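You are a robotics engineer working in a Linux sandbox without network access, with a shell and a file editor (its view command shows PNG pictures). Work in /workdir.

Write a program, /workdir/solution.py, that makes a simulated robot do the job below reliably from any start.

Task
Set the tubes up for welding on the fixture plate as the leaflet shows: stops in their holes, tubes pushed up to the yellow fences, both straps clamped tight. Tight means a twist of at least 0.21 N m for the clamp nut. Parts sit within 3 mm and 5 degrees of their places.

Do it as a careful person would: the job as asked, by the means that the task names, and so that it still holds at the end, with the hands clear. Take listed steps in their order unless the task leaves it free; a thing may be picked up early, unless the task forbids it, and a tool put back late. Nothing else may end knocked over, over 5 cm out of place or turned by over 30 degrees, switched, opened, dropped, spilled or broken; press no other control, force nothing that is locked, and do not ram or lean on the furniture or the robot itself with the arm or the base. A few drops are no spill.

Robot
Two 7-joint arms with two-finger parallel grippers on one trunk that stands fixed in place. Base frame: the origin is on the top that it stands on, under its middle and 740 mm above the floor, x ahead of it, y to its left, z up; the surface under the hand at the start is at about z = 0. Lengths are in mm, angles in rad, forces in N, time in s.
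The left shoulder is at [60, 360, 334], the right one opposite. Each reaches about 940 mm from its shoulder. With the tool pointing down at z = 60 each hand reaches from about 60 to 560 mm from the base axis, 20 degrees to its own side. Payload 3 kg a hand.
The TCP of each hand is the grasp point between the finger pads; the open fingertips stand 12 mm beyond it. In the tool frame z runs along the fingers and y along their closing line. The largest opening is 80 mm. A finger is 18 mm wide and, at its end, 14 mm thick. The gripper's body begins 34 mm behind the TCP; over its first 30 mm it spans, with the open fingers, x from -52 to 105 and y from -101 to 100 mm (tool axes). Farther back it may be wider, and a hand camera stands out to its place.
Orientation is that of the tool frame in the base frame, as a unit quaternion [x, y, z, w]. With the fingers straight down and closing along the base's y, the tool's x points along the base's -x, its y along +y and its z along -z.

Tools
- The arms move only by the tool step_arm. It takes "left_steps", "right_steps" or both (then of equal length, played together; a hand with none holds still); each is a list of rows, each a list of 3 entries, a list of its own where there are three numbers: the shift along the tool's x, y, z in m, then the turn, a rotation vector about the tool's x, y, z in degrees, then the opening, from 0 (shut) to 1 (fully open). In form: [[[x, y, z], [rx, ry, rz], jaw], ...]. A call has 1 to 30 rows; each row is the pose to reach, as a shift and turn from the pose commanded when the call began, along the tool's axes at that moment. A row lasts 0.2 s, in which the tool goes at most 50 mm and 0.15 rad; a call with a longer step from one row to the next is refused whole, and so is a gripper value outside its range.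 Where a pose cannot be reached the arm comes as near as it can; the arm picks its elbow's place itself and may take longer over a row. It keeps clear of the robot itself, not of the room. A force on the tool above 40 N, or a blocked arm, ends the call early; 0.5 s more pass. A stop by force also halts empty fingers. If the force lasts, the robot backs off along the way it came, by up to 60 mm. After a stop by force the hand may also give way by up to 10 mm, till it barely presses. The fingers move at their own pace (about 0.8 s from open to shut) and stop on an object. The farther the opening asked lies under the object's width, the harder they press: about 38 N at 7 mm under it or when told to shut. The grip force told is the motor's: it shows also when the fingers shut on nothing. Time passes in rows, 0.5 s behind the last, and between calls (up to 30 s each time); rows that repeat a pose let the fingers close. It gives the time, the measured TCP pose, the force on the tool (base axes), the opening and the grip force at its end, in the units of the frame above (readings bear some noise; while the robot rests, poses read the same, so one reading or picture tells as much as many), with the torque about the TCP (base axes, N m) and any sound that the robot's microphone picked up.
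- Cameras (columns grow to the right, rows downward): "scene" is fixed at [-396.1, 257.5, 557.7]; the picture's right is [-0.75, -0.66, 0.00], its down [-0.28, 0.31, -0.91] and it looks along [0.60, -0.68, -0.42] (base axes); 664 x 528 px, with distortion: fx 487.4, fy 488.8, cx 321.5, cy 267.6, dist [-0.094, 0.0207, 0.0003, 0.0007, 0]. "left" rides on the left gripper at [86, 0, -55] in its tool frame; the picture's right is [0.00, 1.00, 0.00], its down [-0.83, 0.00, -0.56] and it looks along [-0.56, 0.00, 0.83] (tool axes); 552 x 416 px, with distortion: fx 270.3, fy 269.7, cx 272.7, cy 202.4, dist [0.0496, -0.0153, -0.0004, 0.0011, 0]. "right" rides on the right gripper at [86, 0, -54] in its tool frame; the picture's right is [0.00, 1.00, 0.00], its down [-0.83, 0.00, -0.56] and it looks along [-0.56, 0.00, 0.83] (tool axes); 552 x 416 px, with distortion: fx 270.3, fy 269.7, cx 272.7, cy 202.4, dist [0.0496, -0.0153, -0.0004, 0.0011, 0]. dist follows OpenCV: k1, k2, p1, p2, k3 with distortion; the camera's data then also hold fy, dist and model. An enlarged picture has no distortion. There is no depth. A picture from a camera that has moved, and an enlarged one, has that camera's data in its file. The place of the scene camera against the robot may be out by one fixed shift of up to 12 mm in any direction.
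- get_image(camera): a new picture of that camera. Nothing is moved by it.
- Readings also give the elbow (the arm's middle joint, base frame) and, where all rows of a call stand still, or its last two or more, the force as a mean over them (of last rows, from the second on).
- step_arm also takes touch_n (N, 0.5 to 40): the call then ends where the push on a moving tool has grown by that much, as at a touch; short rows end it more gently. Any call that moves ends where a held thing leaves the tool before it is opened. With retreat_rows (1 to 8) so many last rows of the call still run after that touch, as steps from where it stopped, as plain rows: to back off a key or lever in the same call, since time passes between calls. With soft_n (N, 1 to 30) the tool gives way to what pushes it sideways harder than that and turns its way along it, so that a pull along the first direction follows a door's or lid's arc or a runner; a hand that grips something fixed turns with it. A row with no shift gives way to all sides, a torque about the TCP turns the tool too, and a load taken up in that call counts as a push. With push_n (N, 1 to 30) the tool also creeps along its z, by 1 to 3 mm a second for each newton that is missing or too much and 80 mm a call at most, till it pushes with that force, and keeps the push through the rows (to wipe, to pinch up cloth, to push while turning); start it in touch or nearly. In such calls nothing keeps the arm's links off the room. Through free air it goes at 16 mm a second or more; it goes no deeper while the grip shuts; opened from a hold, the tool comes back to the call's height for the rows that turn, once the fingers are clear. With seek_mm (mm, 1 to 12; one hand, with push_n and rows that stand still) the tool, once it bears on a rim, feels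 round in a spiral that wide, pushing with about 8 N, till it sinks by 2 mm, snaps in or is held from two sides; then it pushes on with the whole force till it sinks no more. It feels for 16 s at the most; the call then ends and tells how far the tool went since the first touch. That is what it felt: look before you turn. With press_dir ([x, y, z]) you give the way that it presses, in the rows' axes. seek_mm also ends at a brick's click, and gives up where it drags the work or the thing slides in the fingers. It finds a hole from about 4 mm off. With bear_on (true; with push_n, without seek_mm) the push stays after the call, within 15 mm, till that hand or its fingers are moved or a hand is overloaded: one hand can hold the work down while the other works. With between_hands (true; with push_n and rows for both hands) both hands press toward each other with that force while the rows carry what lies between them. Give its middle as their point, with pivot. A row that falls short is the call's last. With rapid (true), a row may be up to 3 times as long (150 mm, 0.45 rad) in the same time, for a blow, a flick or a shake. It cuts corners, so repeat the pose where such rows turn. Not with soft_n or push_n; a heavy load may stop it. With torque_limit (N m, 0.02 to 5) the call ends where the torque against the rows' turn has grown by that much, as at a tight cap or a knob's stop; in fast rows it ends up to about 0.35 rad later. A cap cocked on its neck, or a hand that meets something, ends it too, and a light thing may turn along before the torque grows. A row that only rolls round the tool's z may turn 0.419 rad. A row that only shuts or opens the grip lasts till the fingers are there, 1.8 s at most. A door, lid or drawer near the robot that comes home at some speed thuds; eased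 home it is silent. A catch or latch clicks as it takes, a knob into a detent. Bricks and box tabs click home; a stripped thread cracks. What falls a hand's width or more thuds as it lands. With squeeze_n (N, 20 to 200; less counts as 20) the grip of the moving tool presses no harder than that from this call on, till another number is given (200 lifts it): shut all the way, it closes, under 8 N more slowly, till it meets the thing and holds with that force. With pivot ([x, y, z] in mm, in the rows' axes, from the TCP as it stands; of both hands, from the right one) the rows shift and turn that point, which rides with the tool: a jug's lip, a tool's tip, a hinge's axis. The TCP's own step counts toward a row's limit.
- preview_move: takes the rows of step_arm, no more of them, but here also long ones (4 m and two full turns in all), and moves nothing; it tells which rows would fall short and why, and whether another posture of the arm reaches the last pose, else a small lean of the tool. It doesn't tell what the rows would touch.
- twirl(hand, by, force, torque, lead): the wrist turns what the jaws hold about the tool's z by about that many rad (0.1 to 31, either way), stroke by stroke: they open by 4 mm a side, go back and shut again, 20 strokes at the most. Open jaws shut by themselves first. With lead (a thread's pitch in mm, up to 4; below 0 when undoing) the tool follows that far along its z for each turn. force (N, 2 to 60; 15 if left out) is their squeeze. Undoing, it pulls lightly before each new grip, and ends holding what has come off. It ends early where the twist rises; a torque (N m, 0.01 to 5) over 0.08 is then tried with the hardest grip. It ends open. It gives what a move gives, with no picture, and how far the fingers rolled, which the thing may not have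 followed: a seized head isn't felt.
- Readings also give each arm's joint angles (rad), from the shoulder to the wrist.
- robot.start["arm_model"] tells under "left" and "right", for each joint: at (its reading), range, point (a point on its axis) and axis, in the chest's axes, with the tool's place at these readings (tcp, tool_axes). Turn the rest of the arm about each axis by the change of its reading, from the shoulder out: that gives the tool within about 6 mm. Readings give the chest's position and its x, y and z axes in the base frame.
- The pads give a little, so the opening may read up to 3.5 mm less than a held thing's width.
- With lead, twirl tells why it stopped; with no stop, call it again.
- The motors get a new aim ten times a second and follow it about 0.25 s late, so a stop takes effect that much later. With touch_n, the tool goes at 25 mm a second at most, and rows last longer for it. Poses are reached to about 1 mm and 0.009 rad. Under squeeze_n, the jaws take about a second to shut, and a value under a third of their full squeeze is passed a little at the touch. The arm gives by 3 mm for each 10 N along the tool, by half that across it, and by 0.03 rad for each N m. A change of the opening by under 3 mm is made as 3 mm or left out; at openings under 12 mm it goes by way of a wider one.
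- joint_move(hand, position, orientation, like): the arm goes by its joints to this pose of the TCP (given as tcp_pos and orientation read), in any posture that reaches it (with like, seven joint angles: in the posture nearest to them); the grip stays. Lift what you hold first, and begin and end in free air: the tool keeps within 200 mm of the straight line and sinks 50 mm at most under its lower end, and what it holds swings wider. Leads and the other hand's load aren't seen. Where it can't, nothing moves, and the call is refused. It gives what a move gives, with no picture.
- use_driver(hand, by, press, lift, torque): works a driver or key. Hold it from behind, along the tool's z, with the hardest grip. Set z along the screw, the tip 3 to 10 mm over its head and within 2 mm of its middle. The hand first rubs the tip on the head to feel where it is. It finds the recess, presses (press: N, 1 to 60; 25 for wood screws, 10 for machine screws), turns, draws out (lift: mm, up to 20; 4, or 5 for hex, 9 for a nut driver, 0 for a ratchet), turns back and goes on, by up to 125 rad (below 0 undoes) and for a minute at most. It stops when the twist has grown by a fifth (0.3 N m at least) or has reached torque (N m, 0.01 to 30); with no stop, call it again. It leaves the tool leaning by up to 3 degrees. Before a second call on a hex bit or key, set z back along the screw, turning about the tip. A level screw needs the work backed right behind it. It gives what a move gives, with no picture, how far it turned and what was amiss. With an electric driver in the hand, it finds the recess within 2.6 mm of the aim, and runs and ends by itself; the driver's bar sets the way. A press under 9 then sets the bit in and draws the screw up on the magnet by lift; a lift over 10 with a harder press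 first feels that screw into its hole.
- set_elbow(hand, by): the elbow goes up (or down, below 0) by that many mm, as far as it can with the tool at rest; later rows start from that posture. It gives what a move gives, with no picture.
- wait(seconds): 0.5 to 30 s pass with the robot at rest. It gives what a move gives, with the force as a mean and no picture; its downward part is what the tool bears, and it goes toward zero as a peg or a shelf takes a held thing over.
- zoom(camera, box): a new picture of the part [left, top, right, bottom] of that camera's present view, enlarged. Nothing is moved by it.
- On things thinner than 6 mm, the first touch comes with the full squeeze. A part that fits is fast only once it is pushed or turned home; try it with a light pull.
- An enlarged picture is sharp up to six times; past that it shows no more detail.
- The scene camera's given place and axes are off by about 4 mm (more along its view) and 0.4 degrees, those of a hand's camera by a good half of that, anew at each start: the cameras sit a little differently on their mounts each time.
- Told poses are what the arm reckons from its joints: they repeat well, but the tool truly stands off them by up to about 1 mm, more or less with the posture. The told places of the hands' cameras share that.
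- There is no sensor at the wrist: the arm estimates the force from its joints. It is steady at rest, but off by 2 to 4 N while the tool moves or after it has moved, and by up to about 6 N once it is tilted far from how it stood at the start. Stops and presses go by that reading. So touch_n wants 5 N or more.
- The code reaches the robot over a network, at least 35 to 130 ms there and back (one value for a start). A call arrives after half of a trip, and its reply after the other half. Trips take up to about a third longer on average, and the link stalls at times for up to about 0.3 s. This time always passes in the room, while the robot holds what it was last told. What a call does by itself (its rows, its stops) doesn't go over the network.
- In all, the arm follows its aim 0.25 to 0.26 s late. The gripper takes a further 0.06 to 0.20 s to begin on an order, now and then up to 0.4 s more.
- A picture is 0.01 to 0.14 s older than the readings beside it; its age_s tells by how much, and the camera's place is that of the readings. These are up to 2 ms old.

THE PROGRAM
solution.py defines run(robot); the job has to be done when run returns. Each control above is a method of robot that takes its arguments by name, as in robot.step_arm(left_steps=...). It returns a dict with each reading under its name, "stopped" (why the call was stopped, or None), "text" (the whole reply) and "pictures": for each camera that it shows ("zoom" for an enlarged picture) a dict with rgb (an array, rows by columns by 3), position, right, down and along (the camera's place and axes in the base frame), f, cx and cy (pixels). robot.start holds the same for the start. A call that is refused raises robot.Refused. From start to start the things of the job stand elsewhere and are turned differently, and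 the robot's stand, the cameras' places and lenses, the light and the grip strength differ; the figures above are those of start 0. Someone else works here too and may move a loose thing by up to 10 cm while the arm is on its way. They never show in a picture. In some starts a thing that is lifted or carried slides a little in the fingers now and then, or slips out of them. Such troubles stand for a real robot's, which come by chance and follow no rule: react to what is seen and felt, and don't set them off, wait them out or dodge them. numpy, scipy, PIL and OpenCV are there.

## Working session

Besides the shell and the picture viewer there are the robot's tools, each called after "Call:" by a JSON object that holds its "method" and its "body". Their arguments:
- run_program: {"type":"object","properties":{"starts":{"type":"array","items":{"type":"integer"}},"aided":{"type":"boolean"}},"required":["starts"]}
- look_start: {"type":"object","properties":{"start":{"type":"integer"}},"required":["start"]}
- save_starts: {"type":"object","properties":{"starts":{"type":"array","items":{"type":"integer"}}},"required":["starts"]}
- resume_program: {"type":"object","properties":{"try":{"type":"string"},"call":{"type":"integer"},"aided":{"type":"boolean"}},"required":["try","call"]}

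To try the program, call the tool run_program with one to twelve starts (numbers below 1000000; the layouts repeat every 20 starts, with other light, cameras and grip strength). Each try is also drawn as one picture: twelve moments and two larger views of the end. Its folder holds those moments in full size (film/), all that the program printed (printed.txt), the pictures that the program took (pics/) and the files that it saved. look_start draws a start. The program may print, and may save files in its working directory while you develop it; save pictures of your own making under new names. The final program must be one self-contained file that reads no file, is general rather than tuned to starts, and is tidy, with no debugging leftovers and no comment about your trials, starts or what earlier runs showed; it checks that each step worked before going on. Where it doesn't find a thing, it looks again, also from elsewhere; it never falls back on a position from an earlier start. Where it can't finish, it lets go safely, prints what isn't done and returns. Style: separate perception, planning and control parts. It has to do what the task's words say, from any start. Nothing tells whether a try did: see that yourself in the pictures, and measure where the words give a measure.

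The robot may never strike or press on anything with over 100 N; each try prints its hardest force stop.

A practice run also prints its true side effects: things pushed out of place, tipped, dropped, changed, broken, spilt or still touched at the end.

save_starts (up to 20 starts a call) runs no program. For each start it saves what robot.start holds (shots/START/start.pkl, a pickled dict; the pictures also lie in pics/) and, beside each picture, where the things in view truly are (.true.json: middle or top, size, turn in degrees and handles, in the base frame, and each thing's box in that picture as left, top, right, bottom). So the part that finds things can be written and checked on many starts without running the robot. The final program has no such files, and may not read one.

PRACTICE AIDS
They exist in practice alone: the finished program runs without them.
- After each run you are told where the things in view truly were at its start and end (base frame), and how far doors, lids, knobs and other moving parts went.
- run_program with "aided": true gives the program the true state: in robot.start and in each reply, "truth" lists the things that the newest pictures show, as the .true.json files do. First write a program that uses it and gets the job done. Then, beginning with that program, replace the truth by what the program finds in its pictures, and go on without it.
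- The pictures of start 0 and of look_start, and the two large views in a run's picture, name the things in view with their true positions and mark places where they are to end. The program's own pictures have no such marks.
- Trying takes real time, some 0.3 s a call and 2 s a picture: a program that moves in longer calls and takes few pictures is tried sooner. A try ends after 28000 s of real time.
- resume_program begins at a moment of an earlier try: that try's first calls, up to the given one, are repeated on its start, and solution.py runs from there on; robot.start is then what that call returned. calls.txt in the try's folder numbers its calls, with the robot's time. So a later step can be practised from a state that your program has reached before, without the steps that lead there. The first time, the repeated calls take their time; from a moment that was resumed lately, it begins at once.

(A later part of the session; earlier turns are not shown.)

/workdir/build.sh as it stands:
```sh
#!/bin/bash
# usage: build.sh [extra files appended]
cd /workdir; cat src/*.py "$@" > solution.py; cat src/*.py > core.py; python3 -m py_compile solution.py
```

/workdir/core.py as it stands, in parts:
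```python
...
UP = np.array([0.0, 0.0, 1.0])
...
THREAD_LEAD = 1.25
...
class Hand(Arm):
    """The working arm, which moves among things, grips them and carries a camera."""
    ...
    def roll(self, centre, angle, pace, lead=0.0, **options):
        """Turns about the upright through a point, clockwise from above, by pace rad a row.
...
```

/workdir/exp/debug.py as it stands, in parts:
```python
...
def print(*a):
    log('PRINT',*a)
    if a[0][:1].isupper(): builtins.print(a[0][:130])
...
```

View /workdir/v/t.png

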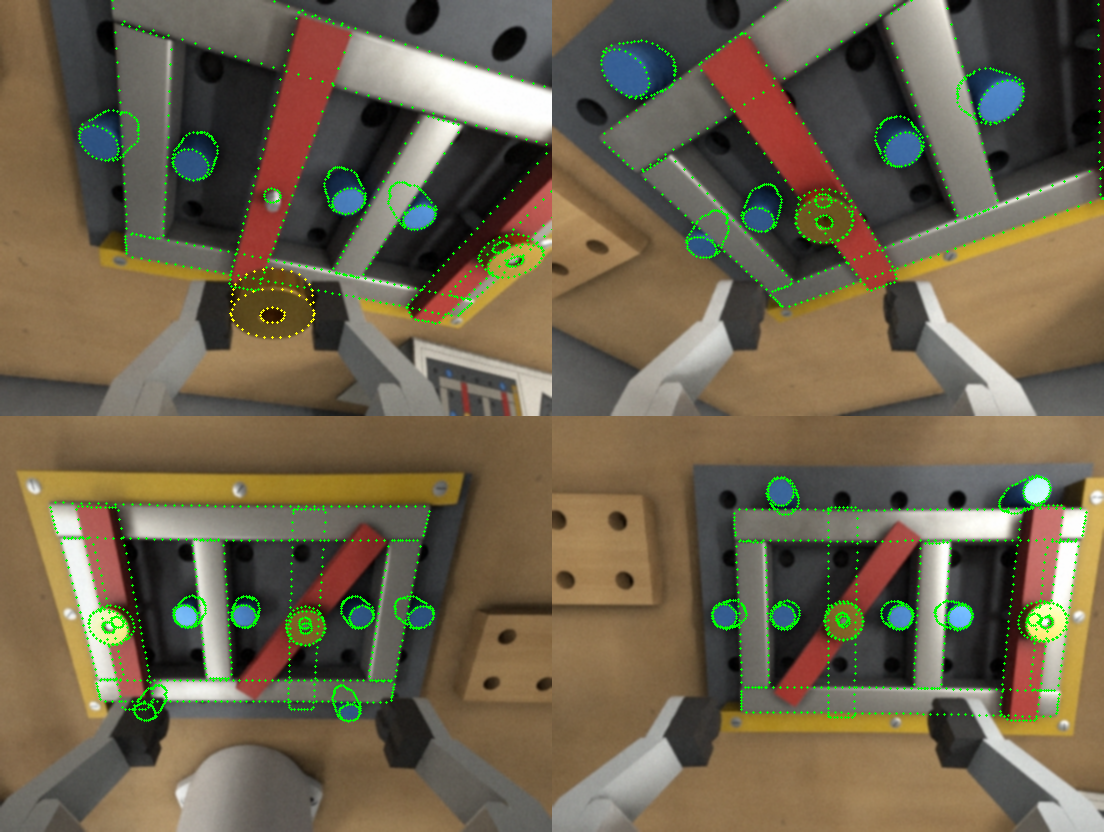

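```bash
cd /workdir && cat exp/gauge.py; ls runs/046_start155 | grep -v -E "^(v|ck)[0-9]"; ls runs/046_start155/pics | wc -l; ls runs/046_start155/pics | tail -3; sed -n '/== tighten/,$p' runs/037_start99/log.txt | cut -c1-170 | head -70
```

```text
_Y=[]
def _yaw(h,c):
    r=h.robot.get_image(camera='right')
    t=r.get('truth') or []
    if isinstance(t,dict): t=t.get('things') or sum([v if isinstance(v,list) else v.get('things',[]) for v in t.values()],[])
    c=[x for x in t if 'nut' in x['name'] and np.linalg.norm(np.array(x['centre'][:2])-c[:2])<10]
    return c and int(c[0]['yaw'])
_wrap(Winder,'stroke',after=lambda r,dt,w,pace,**k:w.height<1.4 and _Y.append('%s%s%s'%('B' if pace>0.2 else 'P' if k.get('torque_limit')==PROOF_TWIST else '[%.1f]'%w.height,_yaw(w.hand,w.seat),'*%.1f'%r[0] if r[1] else '')))
def _flush(*a): log('  X',*a,*_Y); _Y.clear()
_wrap(Job,'tighten',after=lambda *a:_flush())
calls.txt
film
film.png
log.txt
pics
printed.txt
solution.py
344
982_right.png
987_right.json
987_right.png
 190 == tighten
 196   shift [0.13 0.23]
 200   descend gap -0.2 off [0.06 0.6 ] cmd [-0.08 -0.38 -0.78] deg 0.05 F [-0.5 -0.5  2. ] 
 208   roll 3.05 of 3.30 [ 315.65 -513.07   77.77] T -0.09 0.42 right hand out of reach, approached as far as the 
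 341   roll 0.57 of 3.30 [ 316.63 -513.89   68.69] T -0.11 0.42 in row 6 : the torque grew by the amount asked
 346   roll 0.14 of 3.30 [ 315.84 -513.3    70.49] T -0.08 0.42 in row 3 : the torque grew by the amount asked
 351   roll 0.07 of 3.30 [ 316.65 -513.27   70.69] T -0.17 0.42 in row 3 : the torque grew by the amount asked
 352   tight [ 316.65 -513.27   70.59] [-1.82 -1.    1.75  2.87  1.57  0.98 -1.26]
 352   X start 32.0 [np.float64(-2.3000000000000003), np.float64(3.2)]
 360   X undo 89.0(36N)
 425   X steps of 0.15 at 20N 80.0(17N) 71.0(18N) 63.0(18N) 54.0(18N) 46.0(18N) 38.0(18N) 32.0(18N) 32.0(17N) 32.0(17N)
 500   X slow 32.0(17N) 32.0(17N) 32.0(24N) 32.0(29N) 32.0(36N) 32.0(36N)
 508   X undo 88.0(36N)
 560   X 0.12 32.0(17N) 32.0(18N) 32.0(17N) 32.0(17N)
 568   X undo 88.0(36N)
 607   X 0.41 32.0(18N) 32.0(18N) 32.0(17N) 32.0(17N)
 616   X undo 88.0(35N)
 649   X jerk 32.0(18N) 32.0(17N) 32.0(18N)
 657   X undo 88.0(36N)
 657   X refused high row 1 steps farther than a row can; nothing moved
 666   X undo 146.0(36N)
 694   X side y 36.0(18N) 32.0(18N)
 703   X undo 89.0(35N)
 730   X tilt x 32.0(18N) 32.0(18N)
 739   X undo 88.0(36N)
 744   X refused rapid row 1 steps farther than a row can; nothing moved
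 788   X full 32.0(36N) 32.0(36N) 32.0(36N) 32.0(36N)
 796   X undo 88.0(36N)
 832   X twirl {'force': 3} fingers rolled: 1.117 strokes: 5 stopped: it turns too hard, or the strokes slip, at about 0.37 N m 32.0
 863   X twirl {'force': 15} fingers rolled: 0.82 strokes: 4 stopped: it turns too hard, or the strokes slip, at about 0.61 N m 32.0
 876   X twirl {'force': 15, 'torque': 0.15} fingers rolled: 0.035 strokes: 2 stopped: the twist at the wrist rose to the torque asked for 32.0
 891   X twirl {'force': 15, 'torque': 0.22} fingers rolled: 0.035 strokes: 2 stopped: the twist at the wrist rose to the torque asked for 32.0
 905   X twirl {'force': 15, 'torque': 0.3} fingers rolled: 0.017 strokes: 2 stopped: the twist at the wrist rose to the torque asked for 32.0
 923   X twirl {'force': 60, 'torque': 0.6} fingers rolled: 2.007 strokes: 2 32.0
 939   X pull 20.3 -3.5/0.1 -7.4/0.1 -10.7/0.3 -11.5/1.9 -11.9/3.2 -11.7/4.3 -14.0/4.8 -14.6/6.2
 941   play False [ 315.79 -513.68   77.75] want [ 316.29 -513.46   71.67] F [ 1.1  1.8 -0.8] in row 5 : changed by as much as was asked
 955   X pull 35.6 -3.5/-0.2 -11.0/-0.2 -14.9/-0.2 -18.6/-0.2 -22.0/-0.1 -23.4/0.7 -24.0/1.9 -23.8/4.1
 957   play False [ 315.98 -513.27   75.75] want [ 316.29 -513.46   71.67] F [ 0.4  0.4 -0.5] in row 5 : changed by as much as was asked
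 960 PRINT The tubes are set up and both straps are clamped.
```

```bash
cd /workdir && cat > exp/spike.py <<'E'

def run(robot):
    np.set_printoptions(precision=2,suppress=True,linewidth=200)
    h=Hand(robot); h.jaw=0.0
    def state(tag):
        r=robot.get_image(camera='right'); t=r.get('truth') or []
        if isinstance(t,dict): t=t.get('things') or sum([v if isinstance(v,list) else v.get('things',[]) for v in t.values()],[])
        c=[x for x in t if ('nut' in x['name'] or 'strap' in x['name']) and np.linalg.norm(np.array(x['centre'][:2])-h.pose.p[:2])<10]
        print(tag,h.pose.p,h.reply['right_contact_force'],h.reply['right_torque'][2],(h.reply.get('stopped') or '')[20:80],[(x['centre'],x['yaw']) for x in c])
        return c
    print(state('start'))
    s=robot.zoom(camera='scene',box=[200,200,500,440]); cv2.imwrite('z.png',s['pictures']['zoom']['rgb'][...,::-1])
    if robot.start.get('stopped'): return
    c=h.commanded.p.copy()
    for k in range(10):
        h.roll(c-k*0.2*THREAD_LEAD/6.28*UP,0.2,0.12,THREAD_LEAD,torque_limit=0.42); state(k)
E
./build.sh exp/spike.py
```

```text
(no output)
```

Call:
{"method": "resume_program", "body": {"try": "046_start155", "call": 710, "aided": true}}

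```text
start 155: the program ran to its end; ended at 1412 s after 2 calls; force stops 1, the hardest at 40 N; side effects: wf strap0 is still touched; picture: runs/047_start155/film.png
truly, at the start (base frame, mm): long tube middle [336.0, 3.0, 13.0], turned -6.0 degrees; long tube middle [428.0, -91.0, 13.0], turned 1.0 degrees; short tube middle [153.0, -152.0, 13.0], turned 51.0 degrees; short tube middle [494.0, -232.0, 13.0], turned -93.0 degrees; short tube middle [392.0, -731.0, 13.0], turned 164.0 degrees; round stop middle [27.0, -670.0, 17.0], turned 55.0 degrees; round stop middle [438.0, -497.0, 17.0], turned 86.0 degrees; round stop middle [492.0, -499.0, 17.0], turned -7.0 degrees; round stop middle [433.0, -583.0, 17.0], turned 92.0 degrees; round stop middle [469.0, -430.0, 12.0], turned -98.0 degrees; clamp strap middle [103.0, -578.0, 6.0], turned -6.0 degrees; clamp strap middle [413.0, -647.0, 6.0], turned -82.0 degrees; clamp nut middle [501.0, -438.0, 6.0], turned -108.0 degrees; clamp nut middle [497.0, -360.0, 6.0], turned -158.0 degrees; stop block middle [260.0, -665.0, 9.0], turned -90.0 degrees; welding leaflet middle [644.0, -345.0, 133.0], turned -89.0 degrees
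truly, at the end (base frame, mm): long tube middle [266.0, -373.0, 33.0], turned -105.0 degrees; long tube middle [390.0, -365.0, 33.0], turned -90.0 degrees; short tube middle [102.0, -114.0, 13.0], turned 55.0 degrees; short tube middle [493.0, -232.0, 13.0], turned -93.0 degrees; short tube middle [315.0, -489.0, 33.0], turned -178.0 degrees; round stop middle [215.0, -465.0, 26.0], turned 151.0 degrees; round stop middle [315.0, -365.0, 26.0], turned -34.0 degrees; round stop middle [338.0, -456.0, 32.0], turned 110.0 degrees; round stop middle [315.0, -315.0, 26.0], turned 23.0 degrees; round stop middle [215.0, -265.0, 26.0], turned -78.0 degrees; round stop middle [315.0, -515.0, 26.0], turned -89.0 degrees; clamp strap middle [314.0, -415.0, 39.0], turned -40.0 degrees; clamp strap middle [177.0, -291.0, 29.0], turned 0.0 degrees; clamp nut middle [339.0, -426.0, 26.0], turned 121.0 degrees; clamp nut middle [497.0, -360.0, 6.0], turned -158.0 degrees; stop block middle [260.0, -665.0, 9.0], turned -90.0 degrees
start [ 314.5 -415.3   59.8] [1.9, -2.6, 3.9] 0.03 ight hand): the torque grew by the amount asked; the command [([314.0, -415.0, 39.0], -40.0)]
[{'name': 'clamp strap', 'centre': [314.0, -415.0, 39.0], 'size': [22.0, 170.0, 12.0], 'yaw': -40.0, 'tilt': 9, 'foot_top_z': [20.0, 59.0]}]
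```

```bash
cd /workdir && ls && wc -l src/*.py
```

```text
__pycache__
build.sh
core.py
data
data2
exp
kin1.py
lib0.py
mont.py
pics
runs
shots
solution.py
src
start0
tools
v
    14 src/00_head.py
   136 src/10_geometry.py
   247 src/20_things.py
   168 src/25_arm_model.py
   356 src/30_views.py
   478 src/35_survey.py
   219 src/45_paths.py
   599 src/50_handling.py
   102 src/60_control.py
   234 src/62_hand.py
   183 src/70_lookout.py
   419 src/80_job.py
  3155 total
```

```bash
cd /workdir && cat src/62_hand.py
```

```text
class Hand(Arm):
    """The working arm, which moves among things, grips them and carries a camera."""

    def __init__(self, robot):
        super().__init__(robot, "right")
        self.wood = None
        self.held = None             # a part, with its pose in the tool's frame
        self.squeeze = 0.0           # of the latest grasp
        self.way_out = []            # poses that lead back into free air
        self.dead_ends = []          # postures from which the arm could not go on

    def view_of(self, picture):
        if self.wood is None:
            self.wood = wood_chroma(picture)
        return View(picture, self.pose, self.readings, self.opening, self.wood, self.calibration)

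    def look(self):
        return self.view_of(self.robot.get_image(camera=self.side)["pictures"][self.side])

    @property
    def load(self):
        return self.held.balls if self.held else NO_LOAD

    def check_hold(self):
        if self.held and self.opening < self.held.kind.width - 6:
            kind, self.held = self.held.kind, None
            raise Trouble(f"the {kind.name} is not in the fingers")

    def travel(self, station, solids):
        """Goes through free air to the first pose of a station."""
        self.withdraw()
        if not self.held and abs(self.opening - station.opening) > 1.0:
            self.set_opening(station.opening)
        costs = station.costs + 0.5 * joint_distance(station.postures, self.joints)
        for joints in self.dead_ends:
            costs += 3.0 * (np.abs(station.postures - joints)[:, :6].max(1) < 0.4)
        for _ in range(3):
            goal = station.postures[costs.argmin()]
            path = PathFinder(solids, self.opening, self.load, self.joints, goal).find()
            if path and all(map(self.take_leg, path)):
                return
            costs = costs + 3.0 * (joint_distance(station.postures, goal) < 0.5)
        raise Misfit("there is no free path for the arm")

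    def take_leg(self, joints):
        """False if the leg is refused. Where the arm meets something, it goes back."""
        before = self.joints
        arrived = self.swing_to(joints)
        self.check_hold()
        if not arrived and self.joints is not before and self.reply["stopped"]:
            reason = self.reply["stopped"]
            self.swing_to(before)
            raise Trouble(f"the arm met something on its way ({reason})")
        return arrived

    def sink(self, *targets, step, firm_below=np.inf):
        """Goes down through the targets till it touches; if that is low enough, it tries firmly."""
        if self.move(*targets, step=step, rest=1, touch_n=TOUCH):
            return True
        if self.is_blocked or self.pose.p[2] > targets[-1].p[2] + firm_below:
            return False
        return self.move(*(pose for pose in targets[:-1] if pose.p[2] < self.pose.p[2] - 1),
                         targets[-1], step=min(step, 3), rest=1, touch_n=FIRM_TOUCH)

    def descend(self, way, pause=4.0, firm_below=np.inf):
        """Follows a way down, and tells by how much it ended above the last pose."""
        self.way_out = way[-2::-1]
        return self.close_in(way, pause, firm_below)

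    def close_in(self, way, pause, firm_below):
        """Pauses shortly before the end of a way, and corrects for how far it is off there."""
        if self.sink(*way[:-1], way[-1].shifted(pause * UP), step=5):
            wanted = way[-1] @ self.pose.inverse() @ self.commanded
            self.sink(wanted.shifted(pause * UP), wanted, step=1.6, firm_below=firm_below)
        self.check_hold()
        return self.pose.p[2] - way[-1].p[2]

    def peck(self, way, depth):
        """Puts a pin into its hole; from the rim it is lifted and tried a little aside."""
        above, inside = depth + 3.5, depth - 4
        gap = self.descend(way, above, inside)
        for aside in PECKS:
            if inside < gap < above and not self.is_blocked:
                gap = self.close_in([way[-1].shifted(aside)], above, inside)

    def tuck_in(self, way, entry, *further):
        """Follows a way down whose last stretch leads through some poses in light contact."""
        if self.descend([*way[:-1], entry], 9) < SEATED:
            correction = self.commanded @ entry.inverse()
            if self.move(*(correction @ pose for pose in further), step=1.6, touch_n=FIRM_TOUCH):
                self.sink(correction @ way[-1], step=2.5, firm_below=12)

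    def creep(self, goal, heading, lever):
        """Closes the last small gap to a pose, so that no point within the lever goes past it."""
        for _ in range(4):
            askew = abs(goal.R[2] @ goal.twist_to(self.pose)[3:])
            missing = (goal.p - self.pose.p) @ heading - lever * askew
            step = min(0.75 * missing, 1.0, (goal.p - self.commanded.p) @ heading + 0.3)
            if step > 0.18 and missing < 3.5:
                self.move(self.commanded.shifted(step * heading), rest=1)

    def withdraw(self):
        """Goes back into free air the way it came."""
        way, self.way_out = self.way_out, []
        if way:
            sideways = (self.commanded.p - way[0].p) * (1, 1, 0)
            above = Pose(way[0].p + sideways, self.commanded.R)
            if not self.move(above, *way[1:], step=12):
                self.check_hold()
                self.move(above, *way[1:], step=6)
            self.check_hold()

    def grasp(self, kind, pose):
        self.set_opening(0.0)
        self.held, self.squeeze = Part(kind, pose), float(self.reply["right_finger_force"])
        self.check_hold()

    def release(self, opening):
        """Lets go, and tells where the part was."""
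        pose, self.held = self.pose @ self.held.pose, None
        self.set_opening(opening)
        return pose

    def draw(self, start, end):
        """Moves along a part's top, on which the arm's spring presses the fingertips."""
        if self.move(start.shifted(-DRAG_PRESS * UP), step=1.6, rest=2):
            self.move(end.shifted(-DRAG_PRESS * UP), step=4, rest=1)

    def feel_for_stud(self):
        if not self.is_blocked:
            down = (self.commanded.R.T @ -UP).tolist()
            self.play([self.commanded] * 3, push_n=12, press_dir=down, seek_mm=4)

    def roll(self, centre, angle, pace, lead=0.0, **options):
        """Turns about the upright through a point, clockwise from above, by pace rad a row.

        It goes down by the lead for each full turn, and tells how far it has turned.
        """
        if abs(angle) < 0.05:
            return 0.0
        start = Pose(centre, tool_axes(self.commanded.yaw + np.pi))
        turns, before = np.linspace(0, angle, int(abs(angle) / pace) + 2)[1:], self.pose.yaw
        rows = [start @ Pose(turn * lead / (2 * np.pi) * UP, rot_z(turn)) for turn in turns]
        self.play(self.rows([start], 4.0) + rows + rows[-1:], **options)
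        return wrap(before - self.pose.yaw - angle / 2) + angle / 2

    def feel_nut(self, way):
        """Touches a nut's top with the shut fingers; tells how far it stands above its seat."""
        on_top = way[-1].shifted((FINGER_REACH + NUT.half[2] - NUT_GRIP.p[2]) * UP)
        self.set_opening(0.0)
        gap = self.descend([*way[:-1], on_top.shifted(-3 * UP)], THREAD_RUN + 10) - 3
        self.withdraw()
        return gap

    def start_thread(self, solids):
        """Turns the held nut back on the stud's tip, then on; tells how far it has gone down."""
        centre = self.commanded.p - UP
        back, on = 0.9 * roll_range(self.joints, NUT_OPENING + 8, solids)
        back = self.roll(centre, np.clip(on - 3.0, back, 0), 0.15)
        turned = self.roll(centre, min(on - back, 3.0), 0.12, THREAD_LEAD,
                           torque_limit=BINDING_TWIST)
        self.check_hold()
        return turned * THREAD_LEAD / (2 * np.pi)


class Winder:
    """Turns the nut between the open fingers, in strokes that all begin in the same posture."""

    def __init__(self, hand, seat, height, solids):
        self.hand = hand
        self.seat, self.height = seat, height    # of the TCP, at a tight nut and above that
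        back, on = roll_range(hand.joints, NUT_OPENING + 6, solids)
        self.span = min(0.8 * (on - back), STROKE)
        if self.span < 0.5:
            raise Misfit("the hand has no room to roll")
        hand.roll(self.centre, (back + on - self.span) / 2, 0.2)
        self.posture = hand.joints

    @property
    def centre(self):
        return self.seat + max(self.height, 0) * UP

    def take_posture(self):
        """Undoes the drift of the elbow, which would else bring some joint to its end."""
        hand, tool = self.hand, Postures(self.posture).tool()
        joints = follow(self.posture, tool, Pose(self.centre, tool_axes(tool.yaw + np.pi)))[0]
        if np.abs(hand.joints - joints).max() > 0.08:
            hand.take_leg(joints)
        if np.linalg.norm(hand.pose.p - self.centre) > 3.0:
            raise Misfit("the hand does not stay over the nut")

    def stroke(self, pace, **options):
        """Grips, turns, lets go and rolls back; tells how far, and whether the twist stopped it."""
        hand = self.hand
        self.take_posture()
        hand.grasp(NUT, NUT_GRIP.inverse())
        lead = THREAD_LEAD if self.height > 0.3 else 0.0
        turned = hand.roll(self.centre, self.span, pace, lead, **options)
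        has_stalled, is_blocked = "torque" in (hand.reply["stopped"] or ""), hand.is_blocked
        hand.release(NUT_OPENING)
        if is_blocked or turned < 0.3 and not has_stalled:
            raise Misfit("the arm cannot follow the turn")
        self.height -= turned * THREAD_LEAD / (2 * np.pi)
        hand.roll(self.centre, -turned, 0.25)
        return turned, has_stalled

    def run_down(self):
        """Turns the nut till it stalls near its seat, or a full turn farther than it can go."""
        stalls = 0
        while self.height > (1.5 if stalls >= 2 else -THREAD_LEAD):
            if stalls > 5:
                raise Trouble("the nut binds on its stud")
            turned, has_stalled = self.stroke(0.12, torque_limit=BINDING_TWIST)
            stalls = (stalls if turned < 1.0 else 0) + 1 if has_stalled else 0
        self.height = 0.0

    def draw_tight(self):
        """Brisk strokes, in which the pads rattle over the knurls; a weak grip needs more."""
        due = 30 * min(21 / self.hand.squeeze, 1) ** 3
        while due > 0:
            due -= self.stroke(0.4)[0]

    def prove(self):
        if not any(self.stroke(0.12, torque_limit=PROOF_TWIST)[1] for _ in range(6)):
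            raise Trouble("the nut does not withstand the twist")


def rest_left_arm(robot):
    arm = Arm(robot, "left")
    raised = arm.pose.shifted((LEFT_HAND_REST[2] - arm.pose.p[2]) * UP)
    if not arm.move(raised, Pose(LEFT_HAND_REST, arm.pose.R), step=45):
        raise Trouble("the left arm did not get out of the way")
```

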